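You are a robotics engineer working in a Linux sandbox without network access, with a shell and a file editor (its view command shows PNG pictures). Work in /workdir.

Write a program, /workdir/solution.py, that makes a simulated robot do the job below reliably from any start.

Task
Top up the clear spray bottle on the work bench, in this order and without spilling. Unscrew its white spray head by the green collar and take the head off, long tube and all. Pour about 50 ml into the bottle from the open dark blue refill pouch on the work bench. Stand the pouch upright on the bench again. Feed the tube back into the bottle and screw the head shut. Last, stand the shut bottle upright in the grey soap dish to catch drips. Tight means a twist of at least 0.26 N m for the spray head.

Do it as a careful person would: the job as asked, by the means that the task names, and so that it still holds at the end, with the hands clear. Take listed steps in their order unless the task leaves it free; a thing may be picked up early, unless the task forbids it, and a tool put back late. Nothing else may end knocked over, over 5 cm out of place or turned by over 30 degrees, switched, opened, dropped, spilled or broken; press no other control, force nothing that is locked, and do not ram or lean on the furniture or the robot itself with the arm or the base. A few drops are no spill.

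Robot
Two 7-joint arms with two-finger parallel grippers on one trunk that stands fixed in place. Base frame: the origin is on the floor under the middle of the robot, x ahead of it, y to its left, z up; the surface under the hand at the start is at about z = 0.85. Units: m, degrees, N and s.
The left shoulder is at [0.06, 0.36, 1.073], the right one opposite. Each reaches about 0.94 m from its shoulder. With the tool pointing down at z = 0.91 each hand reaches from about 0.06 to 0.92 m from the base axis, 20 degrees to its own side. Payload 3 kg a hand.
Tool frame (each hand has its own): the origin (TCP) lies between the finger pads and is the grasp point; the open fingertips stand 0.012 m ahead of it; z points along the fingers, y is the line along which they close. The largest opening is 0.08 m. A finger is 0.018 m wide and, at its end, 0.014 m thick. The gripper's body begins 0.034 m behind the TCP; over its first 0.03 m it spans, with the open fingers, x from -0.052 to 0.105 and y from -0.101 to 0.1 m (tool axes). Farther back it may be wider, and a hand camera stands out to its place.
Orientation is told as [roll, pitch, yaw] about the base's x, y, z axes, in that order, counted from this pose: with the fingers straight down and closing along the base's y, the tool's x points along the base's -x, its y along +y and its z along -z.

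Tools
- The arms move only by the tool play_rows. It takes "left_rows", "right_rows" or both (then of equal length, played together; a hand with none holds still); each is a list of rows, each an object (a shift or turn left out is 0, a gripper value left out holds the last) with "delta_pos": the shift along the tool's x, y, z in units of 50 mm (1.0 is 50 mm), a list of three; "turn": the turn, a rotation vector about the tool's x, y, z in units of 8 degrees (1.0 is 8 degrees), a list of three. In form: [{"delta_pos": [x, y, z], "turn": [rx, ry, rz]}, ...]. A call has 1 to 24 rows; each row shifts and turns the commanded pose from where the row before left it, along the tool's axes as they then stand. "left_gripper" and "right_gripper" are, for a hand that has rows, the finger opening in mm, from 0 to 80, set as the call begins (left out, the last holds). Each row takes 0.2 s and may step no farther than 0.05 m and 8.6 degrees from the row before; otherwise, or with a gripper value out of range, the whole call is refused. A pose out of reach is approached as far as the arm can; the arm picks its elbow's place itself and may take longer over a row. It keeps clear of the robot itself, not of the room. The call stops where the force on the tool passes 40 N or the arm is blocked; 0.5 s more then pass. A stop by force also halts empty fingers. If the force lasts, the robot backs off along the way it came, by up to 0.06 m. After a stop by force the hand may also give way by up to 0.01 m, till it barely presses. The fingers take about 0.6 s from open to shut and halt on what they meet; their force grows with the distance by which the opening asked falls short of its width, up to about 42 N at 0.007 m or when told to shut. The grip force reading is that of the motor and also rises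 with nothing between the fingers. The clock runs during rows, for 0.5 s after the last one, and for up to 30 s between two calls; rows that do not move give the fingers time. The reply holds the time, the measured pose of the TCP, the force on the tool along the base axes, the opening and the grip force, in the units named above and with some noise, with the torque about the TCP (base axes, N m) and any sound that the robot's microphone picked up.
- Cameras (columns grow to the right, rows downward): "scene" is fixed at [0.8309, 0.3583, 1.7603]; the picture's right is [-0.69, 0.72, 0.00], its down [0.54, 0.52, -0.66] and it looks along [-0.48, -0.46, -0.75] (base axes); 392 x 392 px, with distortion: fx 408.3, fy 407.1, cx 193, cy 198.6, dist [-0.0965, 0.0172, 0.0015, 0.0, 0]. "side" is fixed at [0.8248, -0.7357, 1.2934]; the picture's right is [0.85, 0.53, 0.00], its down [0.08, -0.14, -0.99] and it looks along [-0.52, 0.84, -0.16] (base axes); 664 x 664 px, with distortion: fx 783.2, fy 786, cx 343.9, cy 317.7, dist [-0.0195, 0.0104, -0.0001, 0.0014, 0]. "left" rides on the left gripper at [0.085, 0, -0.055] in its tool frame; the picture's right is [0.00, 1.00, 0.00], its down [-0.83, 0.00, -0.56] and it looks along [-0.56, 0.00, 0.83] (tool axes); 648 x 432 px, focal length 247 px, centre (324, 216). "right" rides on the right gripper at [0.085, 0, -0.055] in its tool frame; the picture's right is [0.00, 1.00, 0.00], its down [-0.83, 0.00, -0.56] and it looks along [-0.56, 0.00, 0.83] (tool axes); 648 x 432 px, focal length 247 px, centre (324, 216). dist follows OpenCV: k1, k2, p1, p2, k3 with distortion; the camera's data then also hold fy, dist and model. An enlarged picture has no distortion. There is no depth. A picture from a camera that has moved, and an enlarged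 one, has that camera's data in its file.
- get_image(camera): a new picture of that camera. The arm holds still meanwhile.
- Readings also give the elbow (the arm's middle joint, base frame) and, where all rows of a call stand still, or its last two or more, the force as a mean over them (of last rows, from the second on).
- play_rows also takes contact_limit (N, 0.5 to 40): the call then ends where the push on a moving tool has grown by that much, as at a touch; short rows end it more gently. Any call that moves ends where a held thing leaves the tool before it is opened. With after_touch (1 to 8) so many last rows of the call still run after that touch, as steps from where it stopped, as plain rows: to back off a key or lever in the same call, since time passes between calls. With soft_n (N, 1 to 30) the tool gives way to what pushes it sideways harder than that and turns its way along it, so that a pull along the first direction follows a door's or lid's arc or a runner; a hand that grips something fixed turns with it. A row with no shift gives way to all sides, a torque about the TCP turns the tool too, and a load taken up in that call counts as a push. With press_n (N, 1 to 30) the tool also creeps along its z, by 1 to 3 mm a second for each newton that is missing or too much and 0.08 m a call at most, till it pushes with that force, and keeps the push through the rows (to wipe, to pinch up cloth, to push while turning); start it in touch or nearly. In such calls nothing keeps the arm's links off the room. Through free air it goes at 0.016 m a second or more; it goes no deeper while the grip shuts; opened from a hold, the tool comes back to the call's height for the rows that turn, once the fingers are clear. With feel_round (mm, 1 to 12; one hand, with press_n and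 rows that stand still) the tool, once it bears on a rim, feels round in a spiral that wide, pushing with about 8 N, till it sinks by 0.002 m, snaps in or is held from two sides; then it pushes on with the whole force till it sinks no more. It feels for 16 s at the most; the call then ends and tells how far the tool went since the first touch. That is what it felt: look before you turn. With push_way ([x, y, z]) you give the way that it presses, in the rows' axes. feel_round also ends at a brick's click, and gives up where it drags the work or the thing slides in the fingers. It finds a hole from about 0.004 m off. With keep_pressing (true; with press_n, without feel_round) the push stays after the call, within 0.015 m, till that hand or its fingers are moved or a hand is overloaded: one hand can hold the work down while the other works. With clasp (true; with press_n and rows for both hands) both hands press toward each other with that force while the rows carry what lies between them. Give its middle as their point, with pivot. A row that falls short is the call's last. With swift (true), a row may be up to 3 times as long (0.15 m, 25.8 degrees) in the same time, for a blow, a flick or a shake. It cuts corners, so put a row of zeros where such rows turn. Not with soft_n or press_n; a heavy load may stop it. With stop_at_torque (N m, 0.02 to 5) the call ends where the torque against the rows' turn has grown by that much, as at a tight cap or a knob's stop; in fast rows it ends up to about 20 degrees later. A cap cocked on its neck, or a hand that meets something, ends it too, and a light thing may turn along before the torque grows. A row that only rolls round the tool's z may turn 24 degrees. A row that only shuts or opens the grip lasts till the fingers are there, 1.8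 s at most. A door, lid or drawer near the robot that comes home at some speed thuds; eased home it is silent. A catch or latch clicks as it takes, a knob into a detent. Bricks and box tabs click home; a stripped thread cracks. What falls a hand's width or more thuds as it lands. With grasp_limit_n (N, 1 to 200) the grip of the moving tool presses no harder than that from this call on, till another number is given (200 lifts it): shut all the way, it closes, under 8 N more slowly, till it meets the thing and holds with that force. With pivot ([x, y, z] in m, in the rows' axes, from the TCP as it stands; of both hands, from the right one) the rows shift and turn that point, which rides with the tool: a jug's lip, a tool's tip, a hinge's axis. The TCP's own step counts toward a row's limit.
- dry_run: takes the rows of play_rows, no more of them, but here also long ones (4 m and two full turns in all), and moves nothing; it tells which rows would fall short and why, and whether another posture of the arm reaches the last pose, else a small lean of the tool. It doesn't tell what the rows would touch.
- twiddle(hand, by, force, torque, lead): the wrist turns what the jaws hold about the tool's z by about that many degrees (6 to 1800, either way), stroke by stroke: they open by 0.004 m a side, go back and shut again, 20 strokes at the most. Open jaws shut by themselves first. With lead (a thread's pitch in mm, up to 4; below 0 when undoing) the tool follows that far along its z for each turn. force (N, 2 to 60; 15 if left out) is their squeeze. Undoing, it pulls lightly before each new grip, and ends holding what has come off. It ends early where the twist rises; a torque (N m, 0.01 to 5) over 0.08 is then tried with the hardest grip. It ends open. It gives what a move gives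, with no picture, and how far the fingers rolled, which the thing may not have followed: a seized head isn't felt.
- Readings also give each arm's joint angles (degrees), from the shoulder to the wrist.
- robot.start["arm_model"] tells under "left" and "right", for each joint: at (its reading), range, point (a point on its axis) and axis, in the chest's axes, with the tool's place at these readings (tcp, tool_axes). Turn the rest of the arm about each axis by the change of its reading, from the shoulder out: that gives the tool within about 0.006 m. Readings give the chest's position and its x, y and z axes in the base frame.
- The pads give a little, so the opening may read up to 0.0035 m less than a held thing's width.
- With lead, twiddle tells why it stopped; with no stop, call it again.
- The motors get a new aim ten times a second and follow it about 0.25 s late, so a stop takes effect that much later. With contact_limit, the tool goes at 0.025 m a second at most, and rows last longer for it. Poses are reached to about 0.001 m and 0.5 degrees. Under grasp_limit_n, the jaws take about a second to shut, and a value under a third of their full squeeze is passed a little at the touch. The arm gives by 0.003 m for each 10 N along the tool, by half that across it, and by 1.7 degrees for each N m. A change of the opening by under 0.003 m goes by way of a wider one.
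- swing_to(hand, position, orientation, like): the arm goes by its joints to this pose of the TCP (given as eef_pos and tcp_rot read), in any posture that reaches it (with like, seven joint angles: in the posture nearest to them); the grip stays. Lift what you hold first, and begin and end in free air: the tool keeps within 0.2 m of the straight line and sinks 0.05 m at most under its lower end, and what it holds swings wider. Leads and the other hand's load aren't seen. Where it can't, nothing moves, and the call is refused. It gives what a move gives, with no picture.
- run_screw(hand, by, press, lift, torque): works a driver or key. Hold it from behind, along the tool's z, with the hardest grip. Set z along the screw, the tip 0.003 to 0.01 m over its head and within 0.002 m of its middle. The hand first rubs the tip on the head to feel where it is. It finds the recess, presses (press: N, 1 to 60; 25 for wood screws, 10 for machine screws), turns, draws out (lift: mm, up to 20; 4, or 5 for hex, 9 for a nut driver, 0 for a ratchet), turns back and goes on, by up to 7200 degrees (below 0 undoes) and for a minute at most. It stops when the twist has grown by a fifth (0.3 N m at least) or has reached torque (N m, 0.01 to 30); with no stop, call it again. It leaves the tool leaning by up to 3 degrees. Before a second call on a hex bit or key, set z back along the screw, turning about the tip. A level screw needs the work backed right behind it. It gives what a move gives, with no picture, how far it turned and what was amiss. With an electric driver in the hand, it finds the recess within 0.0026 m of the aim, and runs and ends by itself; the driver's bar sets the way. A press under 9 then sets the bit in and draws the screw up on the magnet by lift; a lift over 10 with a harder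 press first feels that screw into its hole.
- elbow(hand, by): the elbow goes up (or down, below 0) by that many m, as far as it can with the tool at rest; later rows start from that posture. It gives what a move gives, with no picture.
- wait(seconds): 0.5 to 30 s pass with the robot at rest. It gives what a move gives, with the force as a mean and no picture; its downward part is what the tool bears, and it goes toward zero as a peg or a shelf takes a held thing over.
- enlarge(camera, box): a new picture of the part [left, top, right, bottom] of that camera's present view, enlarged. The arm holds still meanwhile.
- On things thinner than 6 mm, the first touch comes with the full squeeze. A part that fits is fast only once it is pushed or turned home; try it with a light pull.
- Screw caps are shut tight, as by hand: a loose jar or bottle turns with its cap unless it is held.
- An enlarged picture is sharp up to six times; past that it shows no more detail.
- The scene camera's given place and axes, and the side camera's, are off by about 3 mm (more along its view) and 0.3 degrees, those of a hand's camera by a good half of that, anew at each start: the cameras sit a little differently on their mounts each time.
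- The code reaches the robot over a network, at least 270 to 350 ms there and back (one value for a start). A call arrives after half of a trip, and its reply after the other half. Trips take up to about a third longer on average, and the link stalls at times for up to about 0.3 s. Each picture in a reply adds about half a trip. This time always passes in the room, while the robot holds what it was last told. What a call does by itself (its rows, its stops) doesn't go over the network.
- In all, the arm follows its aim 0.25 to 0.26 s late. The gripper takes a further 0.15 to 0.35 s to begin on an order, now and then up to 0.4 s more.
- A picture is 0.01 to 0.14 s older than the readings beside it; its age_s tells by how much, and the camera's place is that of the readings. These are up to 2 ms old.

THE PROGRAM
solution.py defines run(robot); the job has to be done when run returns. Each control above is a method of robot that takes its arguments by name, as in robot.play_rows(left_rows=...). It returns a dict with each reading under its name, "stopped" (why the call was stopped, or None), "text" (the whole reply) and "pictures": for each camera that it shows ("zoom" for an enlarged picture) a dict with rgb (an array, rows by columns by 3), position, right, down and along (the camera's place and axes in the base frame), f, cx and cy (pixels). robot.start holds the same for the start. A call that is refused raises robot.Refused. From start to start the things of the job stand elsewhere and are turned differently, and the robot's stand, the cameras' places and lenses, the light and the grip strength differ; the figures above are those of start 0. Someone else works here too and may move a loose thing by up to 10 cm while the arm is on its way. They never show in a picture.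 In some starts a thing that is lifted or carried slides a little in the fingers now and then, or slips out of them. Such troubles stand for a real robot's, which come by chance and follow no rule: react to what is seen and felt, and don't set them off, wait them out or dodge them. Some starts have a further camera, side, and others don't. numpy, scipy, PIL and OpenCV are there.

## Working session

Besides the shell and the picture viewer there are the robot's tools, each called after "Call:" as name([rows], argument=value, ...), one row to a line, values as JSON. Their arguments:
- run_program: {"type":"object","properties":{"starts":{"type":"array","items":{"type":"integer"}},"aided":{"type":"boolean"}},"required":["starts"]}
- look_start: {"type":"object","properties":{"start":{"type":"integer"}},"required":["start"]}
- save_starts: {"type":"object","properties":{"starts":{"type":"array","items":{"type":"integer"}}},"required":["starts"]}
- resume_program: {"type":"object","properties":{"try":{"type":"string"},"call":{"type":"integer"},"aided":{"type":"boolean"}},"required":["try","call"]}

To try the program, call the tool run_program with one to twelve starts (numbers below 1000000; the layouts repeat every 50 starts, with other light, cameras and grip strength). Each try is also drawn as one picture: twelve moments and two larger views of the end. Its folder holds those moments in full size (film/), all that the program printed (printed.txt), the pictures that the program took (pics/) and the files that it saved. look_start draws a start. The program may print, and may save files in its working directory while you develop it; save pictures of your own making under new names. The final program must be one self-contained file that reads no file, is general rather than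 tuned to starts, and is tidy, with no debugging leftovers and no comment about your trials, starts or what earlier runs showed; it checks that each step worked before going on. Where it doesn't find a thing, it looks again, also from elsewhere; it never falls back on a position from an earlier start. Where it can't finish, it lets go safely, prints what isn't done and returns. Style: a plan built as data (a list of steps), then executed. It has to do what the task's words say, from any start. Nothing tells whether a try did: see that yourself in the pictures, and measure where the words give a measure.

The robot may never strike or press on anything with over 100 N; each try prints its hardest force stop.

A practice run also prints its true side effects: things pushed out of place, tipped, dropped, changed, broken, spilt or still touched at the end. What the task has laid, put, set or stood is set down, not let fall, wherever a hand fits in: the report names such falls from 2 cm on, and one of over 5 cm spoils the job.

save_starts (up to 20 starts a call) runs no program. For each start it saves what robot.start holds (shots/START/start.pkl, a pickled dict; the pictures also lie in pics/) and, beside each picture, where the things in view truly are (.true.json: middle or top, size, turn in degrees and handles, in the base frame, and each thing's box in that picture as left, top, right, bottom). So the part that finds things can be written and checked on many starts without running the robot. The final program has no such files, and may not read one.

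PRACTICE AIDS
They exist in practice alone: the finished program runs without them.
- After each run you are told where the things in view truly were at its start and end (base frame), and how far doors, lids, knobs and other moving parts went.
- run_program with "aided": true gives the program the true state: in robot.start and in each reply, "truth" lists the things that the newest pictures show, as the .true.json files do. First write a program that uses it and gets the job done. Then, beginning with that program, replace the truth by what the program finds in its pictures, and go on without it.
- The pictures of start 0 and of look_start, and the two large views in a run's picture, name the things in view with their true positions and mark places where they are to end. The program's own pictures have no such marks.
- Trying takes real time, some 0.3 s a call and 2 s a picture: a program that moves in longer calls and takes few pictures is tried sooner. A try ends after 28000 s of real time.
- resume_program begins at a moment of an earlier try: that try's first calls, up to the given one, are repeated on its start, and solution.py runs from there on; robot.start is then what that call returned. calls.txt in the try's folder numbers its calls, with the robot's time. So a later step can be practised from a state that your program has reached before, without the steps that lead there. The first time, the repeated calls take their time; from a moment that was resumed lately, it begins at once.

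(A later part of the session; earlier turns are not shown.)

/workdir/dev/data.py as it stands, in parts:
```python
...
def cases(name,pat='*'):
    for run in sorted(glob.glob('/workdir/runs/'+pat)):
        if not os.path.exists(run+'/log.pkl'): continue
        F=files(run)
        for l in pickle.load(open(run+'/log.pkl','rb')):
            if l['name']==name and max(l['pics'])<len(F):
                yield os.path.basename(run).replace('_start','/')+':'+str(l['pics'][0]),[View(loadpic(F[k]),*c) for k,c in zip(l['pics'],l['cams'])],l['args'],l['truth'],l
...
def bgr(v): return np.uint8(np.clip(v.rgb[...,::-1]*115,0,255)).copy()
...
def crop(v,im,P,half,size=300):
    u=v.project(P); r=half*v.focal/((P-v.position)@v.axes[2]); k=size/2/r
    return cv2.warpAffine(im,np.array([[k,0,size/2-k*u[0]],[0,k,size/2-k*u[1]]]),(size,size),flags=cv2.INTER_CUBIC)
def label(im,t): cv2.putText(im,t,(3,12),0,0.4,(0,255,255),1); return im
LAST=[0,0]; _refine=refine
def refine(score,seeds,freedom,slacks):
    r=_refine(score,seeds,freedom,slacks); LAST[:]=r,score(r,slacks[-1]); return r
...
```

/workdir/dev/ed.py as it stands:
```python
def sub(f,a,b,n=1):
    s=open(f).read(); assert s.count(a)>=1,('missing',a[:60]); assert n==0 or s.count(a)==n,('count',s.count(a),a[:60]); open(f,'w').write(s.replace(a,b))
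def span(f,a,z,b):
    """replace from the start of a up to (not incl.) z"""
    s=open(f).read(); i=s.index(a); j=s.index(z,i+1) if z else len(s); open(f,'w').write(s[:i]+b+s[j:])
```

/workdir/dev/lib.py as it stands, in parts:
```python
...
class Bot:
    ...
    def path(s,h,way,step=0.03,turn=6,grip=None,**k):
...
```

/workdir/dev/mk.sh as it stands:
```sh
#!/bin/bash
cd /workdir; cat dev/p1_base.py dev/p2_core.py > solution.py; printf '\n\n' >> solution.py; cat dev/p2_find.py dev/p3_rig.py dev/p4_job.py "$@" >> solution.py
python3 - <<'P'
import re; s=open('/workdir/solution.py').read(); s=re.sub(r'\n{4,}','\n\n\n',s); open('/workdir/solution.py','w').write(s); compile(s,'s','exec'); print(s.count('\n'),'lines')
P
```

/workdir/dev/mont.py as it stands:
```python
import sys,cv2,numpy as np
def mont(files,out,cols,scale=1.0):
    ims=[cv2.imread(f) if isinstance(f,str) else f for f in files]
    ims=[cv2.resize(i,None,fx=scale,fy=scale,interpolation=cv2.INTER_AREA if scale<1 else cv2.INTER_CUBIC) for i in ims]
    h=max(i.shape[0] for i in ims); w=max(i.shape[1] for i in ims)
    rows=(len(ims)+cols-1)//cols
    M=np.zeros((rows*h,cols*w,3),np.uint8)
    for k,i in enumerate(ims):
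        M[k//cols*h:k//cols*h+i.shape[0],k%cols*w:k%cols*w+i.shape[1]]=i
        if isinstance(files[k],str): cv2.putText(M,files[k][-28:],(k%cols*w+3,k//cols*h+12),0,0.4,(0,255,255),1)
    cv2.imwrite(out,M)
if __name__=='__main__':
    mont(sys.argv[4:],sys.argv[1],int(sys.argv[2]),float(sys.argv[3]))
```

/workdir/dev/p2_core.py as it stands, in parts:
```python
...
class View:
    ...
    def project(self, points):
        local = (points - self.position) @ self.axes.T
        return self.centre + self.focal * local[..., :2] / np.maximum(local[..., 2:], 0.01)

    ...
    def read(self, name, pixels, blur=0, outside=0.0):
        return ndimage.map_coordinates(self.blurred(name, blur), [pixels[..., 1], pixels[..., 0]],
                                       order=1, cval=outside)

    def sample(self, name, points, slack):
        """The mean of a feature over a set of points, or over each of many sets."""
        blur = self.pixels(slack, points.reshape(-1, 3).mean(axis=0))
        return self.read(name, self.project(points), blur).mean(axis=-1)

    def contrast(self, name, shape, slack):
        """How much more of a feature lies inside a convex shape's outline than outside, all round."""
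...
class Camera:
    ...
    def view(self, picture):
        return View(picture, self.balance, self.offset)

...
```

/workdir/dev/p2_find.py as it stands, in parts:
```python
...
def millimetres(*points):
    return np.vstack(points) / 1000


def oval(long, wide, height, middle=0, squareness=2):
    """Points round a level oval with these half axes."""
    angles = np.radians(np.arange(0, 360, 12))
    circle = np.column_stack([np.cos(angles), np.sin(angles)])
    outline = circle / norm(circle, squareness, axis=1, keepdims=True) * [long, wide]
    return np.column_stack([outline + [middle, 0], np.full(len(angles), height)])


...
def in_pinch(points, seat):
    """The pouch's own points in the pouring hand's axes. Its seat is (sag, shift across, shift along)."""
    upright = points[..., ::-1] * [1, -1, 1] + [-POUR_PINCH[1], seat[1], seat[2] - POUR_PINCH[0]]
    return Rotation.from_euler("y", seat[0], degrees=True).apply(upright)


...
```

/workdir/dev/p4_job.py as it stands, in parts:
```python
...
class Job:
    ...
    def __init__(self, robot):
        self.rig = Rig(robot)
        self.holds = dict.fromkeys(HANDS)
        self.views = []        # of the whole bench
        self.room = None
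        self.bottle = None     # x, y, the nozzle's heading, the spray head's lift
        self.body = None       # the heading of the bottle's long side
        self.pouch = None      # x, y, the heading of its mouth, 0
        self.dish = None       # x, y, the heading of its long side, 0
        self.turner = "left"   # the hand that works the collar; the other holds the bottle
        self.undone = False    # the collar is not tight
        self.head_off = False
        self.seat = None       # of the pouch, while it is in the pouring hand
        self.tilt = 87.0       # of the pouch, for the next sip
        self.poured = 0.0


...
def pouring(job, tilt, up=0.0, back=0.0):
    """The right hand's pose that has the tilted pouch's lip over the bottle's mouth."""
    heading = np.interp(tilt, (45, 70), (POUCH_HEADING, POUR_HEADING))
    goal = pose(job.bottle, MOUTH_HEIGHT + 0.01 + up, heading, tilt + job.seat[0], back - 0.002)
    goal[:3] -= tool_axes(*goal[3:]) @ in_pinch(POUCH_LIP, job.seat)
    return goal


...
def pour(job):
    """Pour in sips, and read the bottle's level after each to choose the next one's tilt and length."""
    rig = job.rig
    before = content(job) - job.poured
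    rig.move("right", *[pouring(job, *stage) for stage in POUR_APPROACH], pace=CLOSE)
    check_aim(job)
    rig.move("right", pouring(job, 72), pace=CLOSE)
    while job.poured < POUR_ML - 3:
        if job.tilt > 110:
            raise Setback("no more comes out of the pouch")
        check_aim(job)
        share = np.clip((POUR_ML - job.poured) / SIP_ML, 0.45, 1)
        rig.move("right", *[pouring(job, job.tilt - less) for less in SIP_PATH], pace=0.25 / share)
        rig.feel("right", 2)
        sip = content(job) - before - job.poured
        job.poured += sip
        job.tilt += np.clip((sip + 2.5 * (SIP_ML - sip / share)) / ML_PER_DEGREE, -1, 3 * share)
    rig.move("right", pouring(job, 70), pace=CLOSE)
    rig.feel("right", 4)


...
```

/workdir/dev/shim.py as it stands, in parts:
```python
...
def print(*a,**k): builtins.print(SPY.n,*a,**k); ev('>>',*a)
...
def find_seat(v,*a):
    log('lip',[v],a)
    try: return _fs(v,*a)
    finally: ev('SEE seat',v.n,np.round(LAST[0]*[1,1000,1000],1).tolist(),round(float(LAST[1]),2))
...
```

View /workdir/tmp/a.png

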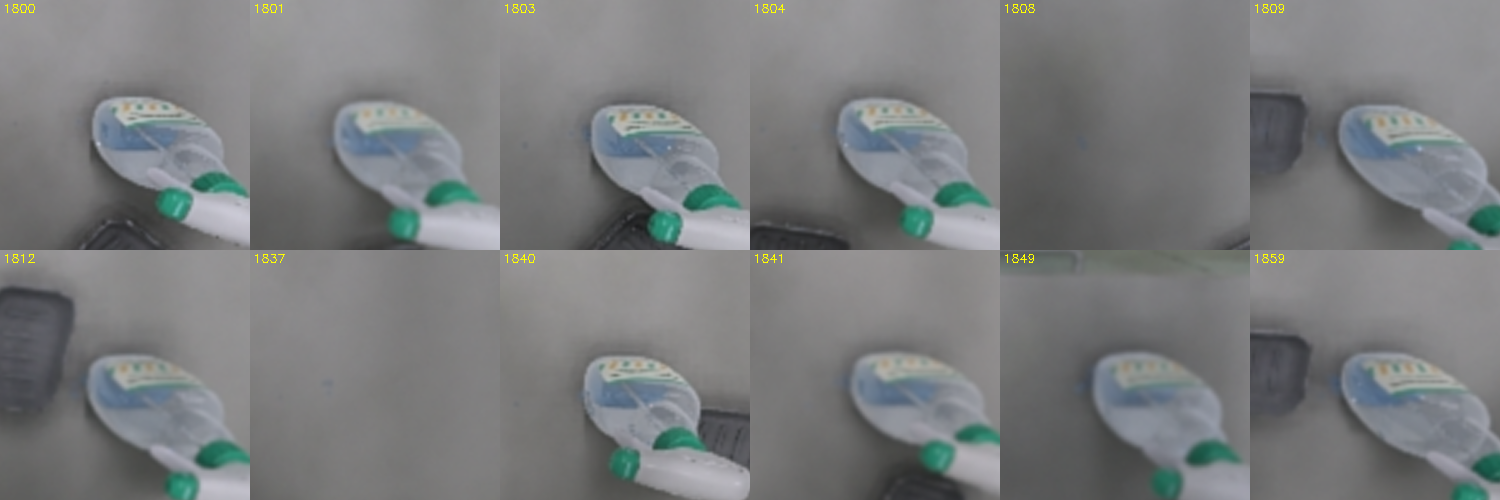

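```bash
cd /workdir; grep -n "def in_pinch" -B22 -A32 dev/p2_find.py; for s in 1801 1803 1840; do awk '/^== pour/{p=1} /^== stand_pouch/{p=0} p' runs/042_start$s/events.txt | grep -E 'SEE seat|^[0-9]+ [0-9]' | sed -E 's/ F\[.*pouch/ pouch/; s/ dish.*//'; done; cat dev/data.py
```

```text
123-    """Find a thing in the views as (x, y, heading, lift), or give None."""
124-    def score(thing, slack):
125-        doubt = 0 if near is None else 0.05 * abs(wrap(thing[2] - near[2])) / 180
126-        return np.mean([model.match(view, thing, slack) for view in views]) - doubt
127-
128-    known = [] if near is None else [near]
129-    thing = refine(score, [*likely_places(model, views, near, within), *known], model.freedom, model.slacks)
130-    thing = refine(score, [thing, *known], model.freedom, model.slacks[-1:])
131-    best_half = np.sort([model.match(view, thing, model.slacks[-1]) for view in views])[len(views) // 2:]
132-    for view in views:
133-        view.maps.clear()
134-    return thing if best_half.mean() >= model.least else None
135-
136-
137-def confirm(model, views, thing, tolerance=0.012):
138-    """Find a thing again, more exactly, where it is thought to be."""
139-    seen = locate(model, views, thing, 3 * tolerance)
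140-    if seen is None or norm(seen[:2] - thing[:2]) > tolerance or abs(wrap(seen[2] - thing[2])) > 20:
141-        raise Setback(f"the {model.name} is not seen where it was expected")
142-    return np.r_[seen[:2], thing[2] + wrap(seen[2] - thing[2]), seen[3]]
143-
144-
145:def in_pinch(points, seat):
146-    """The pouch's own points in the pouring hand's axes. Its seat is (sag, shift across, shift along)."""
147-    upright = points[..., ::-1] * [1, -1, 1] + [-POUR_PINCH[1], seat[1], seat[2] - POUR_PINCH[0]]
148-    return Rotation.from_euler("y", seat[0], degrees=True).apply(upright)
149-
150-
151-def find_seat(view, tool, axes, near):
152-    """How the pouch sits in the pouring hand, by the pale rim and dark inside of its mouth."""
153-    inside = millimetres(oval(13.8, 7, 234.5, 47.6, 1.7))
154-    rim = millimetres(oval(14.7, 7.9, 234.5, 47.6, 1.7))
155-
156-    def score(seat, slack):
157-        return (view.sample("line", tool + in_pinch(rim, seat) @ axes.T, 0.6 * slack)
158-                - view.contrast("light", tool + in_pinch(inside, seat) @ axes.T, slack) - 15 * abs(seat[2]))
159-
160-    seat = refine(score, [near + (sag, 0, 0) for sag in (-10, -5, -2, 0, 2, 5)], (600, 1, 1), (0.002, 0.0006))
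161-    if score(seat, 0.0006) < 0.35 or any(abs(seat) > (5, 0.006, 0.009)):
162-        raise Setback("the pouch has slid in the fingers")
163-    return seat
164-
165-
166-def shows_nozzle(view, hand):
167-    """Whether the nozzle shows beyond the spray head as high as it does in a grip by the collar."""
168-    lift = hand[2] - BENCH - COLLAR_HEIGHT
169-    edge = millimetres([[55, across, 274] for across in (-4, 0, 4)])
170-    stances = product(hand[3] + np.arange(-66, 67, 3), lift + np.linspace(-0.005, 0.005, 11))
171-    edges = np.array([placed(edge, (*hand[:2], *stance)) for stance in stances])
172-    return view.sample("green", edges, 0).max() > 0.12
173-
174-
175-def liquid_level(view, bottle):
176-    """The height at which the liquid's blue ends on the bottle's far wall."""
177-    far = np.sign((bottle[:2] - view.position[:2]) @ toward(bottle[2]))
136 308.0 {} R [0.4081, -0.2476, 1.1371] pouch[0.413, -0.22, 1.026] y80.0 t6 
137 313.2 {} R [0.4249, -0.0969, 1.1771] pouch[0.422, -0.115, 1.064] y80.0 t30 
138 318.5 {} R [0.4584, -0.0143, 1.2118] pouch[0.469, -0.086, 1.123] y98.0 t59 
SEE seat 23 [-0.8, -1.0, -2.4] 1.11
141 322.9 {} R [0.4605, 0.0177, 1.1954] pouch[0.49, -0.065, 1.122] y110.0 t71 
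SEE seat 25 [-0.4, -0.5, -2.4] 0.96
144 328.5 {} R [0.4574, 0.0255, 1.1978] pouch[0.49, -0.063, 1.133] y110.0 t76 
SEE seat 28 [-1.4, -0.7, -0.0] 0.75
150 336.8 {} R [0.4561, 0.029, 1.2015] pouch[0.489, -0.062, 1.14] y109.0 t78 
SEE seat 31 [-1.4, -0.9, -0.0] 0.72
156 345.1 {} R [0.4544, 0.0342, 1.2022] pouch[0.489, -0.059, 1.145] y110.0 t80 
SEE seat 34 [0.7, -0.7, -3.4] 0.79
162 353.6 {} R [0.4528, 0.0376, 1.2001] pouch[0.488, -0.059, 1.149] y107.0 t84 
166 359.6 {} R [0.4615, 0.0138, 1.1939] pouch[0.491, -0.068, 1.119] y110.0 t70 
138 310.1 {} R [0.4123, -0.2465, 1.1364] pouch[0.417, -0.22, 1.027] y80.0 t7 
139 315.3 {} R [0.4317, -0.0967, 1.1772] pouch[0.429, -0.115, 1.066] y80.0 t30 
140 320.5 {} R [0.4656, -0.0129, 1.2127] pouch[0.476, -0.084, 1.125] y98.0 t60 
SEE seat 23 [0.2, -0.6, -0.0] 1.2
143 324.9 {} R [0.4678, 0.0189, 1.1977] pouch[0.498, -0.064, 1.126] y110.0 t72 
SEE seat 25 [0.2, -0.3, -0.1] 1.0
146 330.3 {} R [0.4652, 0.0271, 1.2005] pouch[0.497, -0.061, 1.137] y111.0 t77 
SEE seat 28 [0.9, -0.6, -1.3] 0.87
152 338.8 {} R [0.4626, 0.0323, 1.2004] pouch[0.496, -0.06, 1.143] y110.0 t80 
SEE seat 31 [1.0, -0.3, -1.8] 0.92
158 347.1 {} R [0.4613, 0.0348, 1.2005] pouch[0.495, -0.058, 1.146] y110.0 t82 
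SEE seat 34 [1.3, -0.3, -1.6] 0.93
164 354.0 {} R [0.4612, 0.0364, 1.2009] pouch[0.496, -0.058, 1.148] y109.0 t83 
168 359.7 {} R [0.4684, 0.0155, 1.1952] pouch[0.498, -0.065, 1.122] y110.0 t71 
137 314.9 {} R [0.3897, -0.315, 1.136] pouch[0.395, -0.287, 1.025] y80.0 t7 
138 320.2 {} R [0.4113, -0.1582, 1.1752] pouch[0.409, -0.174, 1.062] y80.0 t29 
139 325.5 {} R [0.446, -0.0748, 1.2126] pouch[0.455, -0.145, 1.123] y98.0 t60 
SEE seat 23 [-0.7, 0.6, -0.6] 1.2
142 330.2 {} R [0.4492, -0.0424, 1.1963] pouch[0.479, -0.124, 1.123] y110.0 t71 
SEE seat 25 [-0.5, 0.4, -0.5] 1.07
145 335.9 {} R [0.4465, -0.034, 1.1994] pouch[0.479, -0.122, 1.134] y110.0 t76 
SEE seat 28 [0.3, 0.6, -2.6] 0.83
151 344.9 {} R [0.4446, -0.0289, 1.1994] pouch[0.478, -0.121, 1.14] y110.0 t80 
SEE seat 31 [0.4, 0.7, -2.7] 0.86
157 353.6 {} R [0.4432, -0.0262, 1.1997] pouch[0.477, -0.12, 1.143] y109.0 t82 
SEE seat 34 [0.5, 0.6, -2.3] 0.89
163 361.1 {} R [0.442, -0.0254, 1.2007] pouch[0.476, -0.12, 1.147] y108.0 t83 
167 367.1 {} R [0.4501, -0.0459, 1.1939] pouch[0.479, -0.127, 1.118] y111.0 t70 
import sys,glob,json,pickle,time,os
sys.path.insert(0,'/workdir/dev')
from mont import mont
exec(''.join(open(f'/workdir/dev/{p}.py').read() for p in('p1_base','p2_core','p2_find')))
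np.set_printoptions(suppress=True,precision=1,linewidth=180)
def loadpic(f):
    c={k:(np.array(v) if isinstance(v,list) else v) for k,v in json.load(open(f[:-4]+'.json')).items()}
    c['rgb']=cv2.imread(f)[...,::-1].copy(); return c
def files(run): return sorted([f for f in glob.glob(run+'/pics/*.png') if '/000_' not in f],key=lambda f:int(os.path.basename(f).split('_')[0]))
def cases(name,pat='*'):
    for run in sorted(glob.glob('/workdir/runs/'+pat)):
        if not os.path.exists(run+'/log.pkl'): continue
        F=files(run)
        for l in pickle.load(open(run+'/log.pkl','rb')):
            if l['name']==name and max(l['pics'])<len(F):
                yield os.path.basename(run).replace('_start','/')+':'+str(l['pics'][0]),[View(loadpic(F[k]),*c) for k,c in zip(l['pics'],l['cams'])],l['args'],l['truth'],l
def starts(rng=range(40)):
    for s in rng:
        d=pickle.load(open(f'/workdir/shots/{s}/start.pkl','rb')); T={}
        for f in glob.glob(f'/workdir/shots/{s}/pics/*.true.json'):
            for t in json.load(open(f))['things']: T[t['name']]=t
        V=[Camera(d['pictures'][h],np.array(d[h+'_eef_pos']),Rotation.from_euler('xyz',d[h+'_tcp_rot'],degrees=True).as_matrix()*[-1,1,-1]).view(d['pictures'][h]) for h in HANDS]
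        yield f's{s}',V,(),T,None
def xyy(T,n): return np.r_[T[n]['centre'][:2],T[n]['yaw']]
def bgr(v): return np.uint8(np.clip(v.rgb[...,::-1]*115,0,255)).copy()
def draw(v,shapes,im=None,col=(0,0,255),hull=True):
    im=bgr(v) if im is None else im
    for s in shapes:
        p=np.int32(v.project(s)*16); cv2.polylines(im,[cv2.convexHull(p) if hull else p],hull,col,1,cv2.LINE_AA,4)
    return im
def crop(v,im,P,half,size=300):
    u=v.project(P); r=half*v.focal/((P-v.position)@v.axes[2]); k=size/2/r
    return cv2.warpAffine(im,np.array([[k,0,size/2-k*u[0]],[0,k,size/2-k*u[1]]]),(size,size),flags=cv2.INTER_CUBIC)
def label(im,t): cv2.putText(im,t,(3,12),0,0.4,(0,255,255),1); return im
LAST=[0,0]; _refine=refine
def refine(score,seeds,freedom,slacks):
    r=_refine(score,seeds,freedom,slacks); LAST[:]=r,score(r,slacks[-1]); return r
locate.last=find_seat.last=LAST
```

```bash
cd /workdir; cat > tmp/t9.py <<'P'
import sys; sys.path.insert(0,'/workdir/dev')
from data import *
ims=[]
for pat in sys.argv[1:]:
  for name,V,a,T,l in cases('lip',pat):
    v=V[0]; tool,axes,near=a
    try: seat=find_seat(v,tool,axes,near)
    except Setback: seat=LAST[0]
    rim = millimetres(oval(14.7, 7.9, 234.5, 47.6, 1.7))
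    im=bgr(v); P=tool+in_pinch(rim,seat)@axes.T
    for p in v.project(P)[::3]: cv2.circle(im,tuple(np.int32(p)),1,(0,0,255),-1)
    ims.append(label(crop(v,im,tool+axes@in_pinch(np.array([.0476,0,.2345]),np.zeros(3)),0.022,250),name+str(np.round(seat*[1,1000,1000],1))))
n=6; ims+=[0*ims[0]]*(-len(ims)%n)
cv2.imwrite('tmp/a.png',np.vstack([np.hstack(ims[i:i+n]) for i in range(0,len(ims),n)]))
P
python3 tmp/t9.py 042_start1801 042_start1840 040_start1742
```

```text
(no output)
```

View /workdir/tmp/a.png

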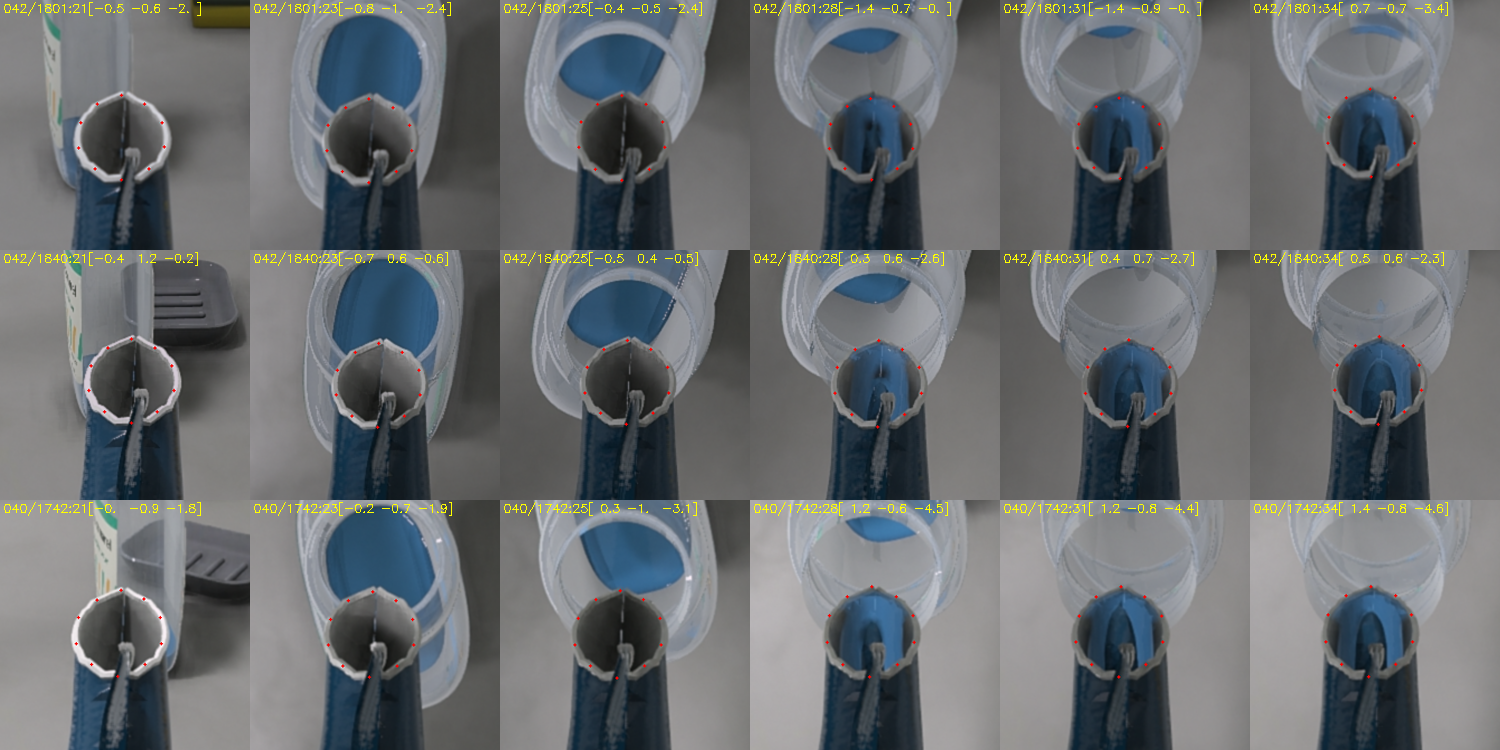

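```bash
cd /workdir; python3 - <<'P'
import re,glob,numpy as np
np.set_printoptions(suppress=True,precision=1,linewidth=160)
D=[];D2=[]
for f in sorted(glob.glob('runs/0[34]*/events.txt')):
    s=open(f).read()
    for part in s.split('== take_pouch')[1:]:
        S=[(np.array(eval(a)),float(b)) for a,b in re.findall(r'SEE seat \d+ (\[.*?\]) (\S+)',part)]
        if len(S)<2: continue
        for k,(a,b) in enumerate(S[1:]):
            d=a-S[0][0]; (D if k<2 else D2).append(d)
            if (abs(d)>(2.2,1.5,3.8)).any(): print(f.split('/')[1],k,d,b)
for X in (D,D2): print(len(X)); print(np.percentile(X,[1,5,50,95,99],axis=0).T)
P
```

```text
032_start315 5 [ 2.3 -0.3 -3.7] 0.84
032_start315 7 [ 2.5 -0.3 -3.8] 0.85
032_start519 8 [ 2.5  0.5 -3.5] 0.86
032_start822 8 [ 2.4  0.1 -3. ] 0.91
033_start638 5 [ 1.5 -0.5 -4.2] 0.87
033_start638 6 [ 1.7 -0.4 -4. ] 0.87
033_start800 7 [ 2.1  0.  -3.9] 0.93
036_start1418 7 [ 2.3  0.1 -2.5] 0.93
036_start1437 7 [ 2.3 -0.1 -3. ] 0.86
036_start1437 8 [ 2.4  0.1 -2.6] 0.87
036_start1439 3 [ 2.5  0.2 -1.5] 0.8
036_start1439 4 [ 3.   0.3 -2. ] 0.84
036_start1439 5 [ 3.2 -0.3 -2. ] 0.92
036_start1439 6 [ 3.1  0.1 -2.1] 0.94
036_start1439 7 [ 3.2 -0.1 -2.2] 0.95
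036_start1439 8 [ 3.5  0.1 -2.5] 0.94
038_start1513 4 [ 3.5  0.4 -2.7] 0.78
038_start1513 5 [ 3.5  0.1 -2.5] 0.92
038_start1513 6 [ 3.7  0.2 -2.1] 0.88
038_start1513 7 [ 3.7  0.1 -2.5] 0.94
038_start1613 1 [ 3.6 -0.2 -0.9] 1.13
038_start1613 2 [ 4.5 -0.4 -2. ] 0.83
038_start1613 3 [ 4.5 -0.4 -2. ] 0.84
038_start1613 4 [ 4.6 -0.5 -2.3] 0.87
040_start1740 2 [ 2.7 -0.2 -2.3] 0.79
040_start1740 3 [ 2.8 -0.2 -1.9] 0.93
040_start1746 2 [ 1.  -0.3 -3.8] 0.82
174
[[-0.8 -0.6 -0.2  0.4  0.8]
 [-0.7 -0.5  0.1  0.6  0.8]
 [-2.5 -1.8 -0.5  0.   0.3]]
451
[[-0.1  0.4  1.3  2.2  3.6]
 [-0.6 -0.5  0.1  0.6  0.8]
 [-3.8 -3.5 -2.3 -1.2 -0.5]]
```

```bash
cd /workdir; grep -n "^def refine" -A22 dev/p2_core.py; cat > tmp/t10.py <<'P'
import sys; sys.path.insert(0,'/workdir/dev')
from data import *
inside = millimetres(oval(13.8, 7, 234.5, 47.6, 1.7)); rim = millimetres(oval(14.7, 7.9, 234.5, 47.6, 1.7))
def fs(view,tool,axes,near,k):
    def score(seat, slack):
        return (view.sample("line", tool + in_pinch(rim, seat) @ axes.T, 0.6 * slack)
                - view.contrast("light", tool + in_pinch(inside, seat) @ axes.T, slack) - k * abs(seat[2]-near[2]))
    s=refine(score, [near + (sag, 0, 0) for sag in (-10, -5, -2, 0, 2, 5)], (600, 1, 1), (0.002, 0.0006)); return s,score(s,0.0006)
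for pat in sys.argv[1:]:
 for run in sorted(glob.glob('/workdir/runs/'+pat)):
  out=[];seat=None
  for name,V,a,T,l in cases('lip',os.path.basename(run)):
    tool,axes,near=a
    if not near.any(): seat,sc=fs(V[0],tool,axes,near,15); out.append('||')
    else: seat,sc=fs(V[0],tool,axes,seat,150)
    out.append(f'{seat[0]:.1f},{seat[2]*1000:.1f}({sc:.2f})')
  print(run[-4:],*out)
P
python3 tmp/t10.py '042*' '040*' 038_start1613 038_start1513 036_start1439
```

```text
85:def refine(score, seeds, freedom, slacks):
86-    """Climb from each seed to the best score(values, slack), with less and less slack; give the best values."""
87-    def climb(values):
88-        for slack in slacks:
89-            steps = slack * np.diag(freedom)[np.flatnonzero(freedom)]
90-            simplex = np.vstack([np.zeros(len(steps)), np.eye(len(steps))])
91-            best = optimize.minimize(
92-                lambda change: -score(values + change @ steps, slack), simplex[0], method="Nelder-Mead",
93-                options={"initial_simplex": simplex, "xatol": 0.06, "fatol": 1, "maxfev": 250})
94-            values = values + best.x @ steps
95-        return values
96-
97-    return max(map(climb, seeds), key=lambda values: score(values, slacks[-1]))
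98-
99-
100-# The corners of a wide open finger's dark pad, in the tool's axes.
101-PAD = np.array([[5, 51.4, 12.4], [5, 40.8, 12.4], [-7, 40.2, 12], [-13, 42, -2.9],
102-                [-13, 50.3, -3.5], [5, 51.4, -2.5]]) / 1000
103-
104-
105-class Camera:
106-    """A hand's camera: its colour cast and its true seat, both taken from its first picture."""
107-
1800 || 0.5,1.4(1.21) -0.1,1.4(1.19) 0.2,1.4(1.07) 0.5,1.4(0.84) 0.5,1.4(0.90) 0.8,1.4(0.93)
1801 || -0.5,-2.0(1.30) -1.0,-2.0(1.13) -0.6,-2.0(0.99) -0.4,-2.0(0.79) -0.3,-2.0(0.76) 0.1,-2.0(0.81)
1803 || 0.4,0.0(1.32) 0.2,0.0(1.19) 0.1,0.0(1.00) 0.3,0.0(0.86) 0.2,-0.0(0.90) 0.5,-0.0(0.92)
1804 || -0.1,-0.0(1.30) -0.3,-0.0(1.16) -0.3,-0.0(1.01) 0.1,-0.0(0.79) 0.4,-0.0(0.89) 0.2,-0.0(0.91)
1808 || -0.5,-0.5(1.27) -0.7,-0.5(1.15) -0.9,-0.5(0.99) -0.8,-0.5(0.78) -0.7,-0.5(0.81) -0.6,-0.6(0.84)
1809 || -0.3,0.0(1.15) -0.6,0.0(1.16) -0.7,0.0(1.00) -0.5,0.0(0.86) -0.5,0.0(0.91) -0.2,0.0(0.96)
1812 || -0.1,-1.0(1.28) -0.9,-1.0(1.13) -0.6,-1.0(0.91) -1.0,-1.0(0.84) -0.9,-1.0(0.91) -0.4,-1.0(0.88)
1837 || -0.5,0.2(1.28) -1.2,0.2(1.17) -0.9,0.2(1.05) -0.7,0.2(0.80) -0.6,0.2(0.85) -0.2,0.2(0.89)
1840 || -0.4,-0.2(1.38) -0.9,-0.2(1.20) -0.6,-0.2(1.07) -0.8,-0.2(0.81) -0.7,-0.2(0.83) -0.4,-0.2(0.86)
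1841 || -0.5,-0.0(1.29) -1.1,0.0(1.20) -1.1,0.0(1.08) -0.5,0.0(0.83) -0.5,0.0(0.88) -0.2,0.0(0.91)
1849 || -0.4,-0.5(1.27) -0.7,-0.5(1.18) -0.6,-0.5(0.97) -0.6,-0.5(0.79) -0.4,-0.5(0.83) -0.2,-0.5(0.83)
1859 || 0.2,0.0(1.23) -0.3,0.0(1.16) -0.6,0.0(1.05) 0.0,0.0(0.87) -0.4,0.0(0.96) 0.1,0.0(0.99)
1705 || -0.2,-1.9(1.24) -0.2,-1.9(1.10) -0.4,-1.9(1.00) -0.5,-1.9(0.73) -0.2,-1.9(0.78) 0.3,-1.9(0.81)
1706 || -0.2,-0.9(1.26) -0.6,-0.9(1.18) -0.3,-0.9(1.01) -0.5,-0.9(0.80) -0.2,-0.9(0.86) -0.0,-0.9(0.91)
1709 || -0.3,0.0(1.27) -0.1,-0.0(1.18) -0.2,-0.0(1.00) -0.1,-0.0(0.89) -0.0,-0.0(0.84) 0.1,-0.0(1.10)
1712 || 0.1,-0.0(1.18) -0.9,-0.0(1.10) -0.4,0.0(1.03) -0.2,0.0(0.85) -0.1,0.0(0.91)
1713 || -9.8,-3.7(0.80) || -0.1,1.1(1.27) -0.5,1.1(1.21) -0.4,1.1(1.06) 0.0,1.1(0.81) 0.0,1.1(0.86) -0.0,1.1(0.85)
1736 || -0.5,0.9(1.28) -1.0,0.9(1.24) -1.0,0.9(1.10) -0.9,0.9(0.84) -0.6,0.9(0.87) -0.5,0.9(0.89)
1737 || -0.2,-1.1(1.24) -0.6,-1.1(1.18) -0.8,-1.1(1.03) -0.2,-1.1(0.77) 0.0,-1.1(0.83) 0.1,-1.1(0.87)
1740 || 0.3,0.7(1.42) 0.2,0.7(1.16) -0.1,0.7(1.01) 1.9,0.7(0.75) 2.3,0.7(0.89)
1742 || -0.0,-1.8(1.29) -0.2,-1.8(1.16) -0.2,-1.8(0.98) 0.0,-1.8(0.74) 0.1,-1.8(0.82) 0.1,-1.8(0.80)
1746 || -0.2,-1.6(1.35) -1.1,-1.6(1.20) -0.8,-1.6(0.99) -1.1,-1.6(0.78) -0.7,-1.6(0.85) -0.5,-1.6(0.85)
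1748 || -0.1,0.0(1.33) -0.8,-0.0(1.24) -0.6,-0.0(1.12) -0.4,-0.0(0.79) -0.3,-0.0(0.86) -0.0,-0.0(0.90)
1759 || -0.7,-0.2(1.28) -0.9,-0.2(1.20) -0.8,-0.2(1.03) -0.8,-0.2(0.83) -0.7,-0.2(1.17) -0.6,-0.2(1.19)
1613 || -0.8,-0.0(1.29) -1.1,-0.0(1.18) 2.5,-0.0(1.13) 2.8,-0.0(0.81) 2.8,0.0(0.82) 2.8,-0.0(0.83)
1513 || 0.5,1.5(1.24) 0.3,1.5(1.11) 0.2,1.5(1.00) 0.1,1.5(0.81) 0.3,1.5(0.77) 2.8,1.5(0.73) 3.0,1.5(0.86) 3.3,1.5(0.83) 3.1,1.5(0.86)
1439 || -0.6,-0.7(1.31) -1.0,-0.7(1.23) -0.8,-0.7(1.03) 1.2,-0.7(1.01) 1.3,-0.7(0.81) 1.6,-0.7(0.83) 1.7,-0.7(0.90) 1.6,-0.7(0.91) 1.7,-0.7(0.92) 1.8,-0.7(0.91)
```

```bash
cd /workdir; python3 - <<'P'
import sys; sys.path.insert(0,'dev')
from ed import *
f='dev/p2_find.py'
sub(f,'''    rim = millimetres(oval(14.7, 7.9, 234.5, 47.6, 1.7))

''','''    rim = millimetres(oval(14.7, 7.9, 234.5, 47.6, 1.7))
    trust = 60 if near.any() else 15  # in the known shift along, which looks much like a sag

''')
sub(f,'''                - view.contrast("light", tool + in_pinch(inside, seat) @ axes.T, slack) - 15 * abs(seat[2]))''',
'''                - view.contrast("light", tool + in_pinch(inside, seat) @ axes.T, slack)
                - trust * abs(seat[2] - near[2]))''')
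f='dev/p4_job.py'
sub(f,'MOUTH_HEIGHT + 0.01 + up, heading, tilt + job.seat[0], back - 0.002)','MOUTH_HEIGHT + 0.0085 + up, heading, tilt + job.seat[0], back)')
sub(f,'-1, 3 * share)','-1, 3.5 * share)')
sub(f,'self.tilt = 87.0 ','self.tilt = 88.0 ')
P
cat dev/weigh.py; dev/mk.sh dev/shim.py
```

```text
def weigh(job):
    w=[]
    for _ in range(6):
        job.rig.state=SPY.wait(seconds=2); w.append(job.rig.state['right_mean force'][2])
    return np.mean(w)
_lift,_sd=lift,set_down; W=[0]
def lift(job,*a):
    _lift(job,*a)
    if job.seat is not None: W[0]=weigh(job)
def set_down(job,*a,**k):
    if job.seat is not None: print('[by weight %.1f]'%((weigh(job)-W[0])/0.00981),end=' ')
    _sd(job,*a,**k)
1478 lines
```

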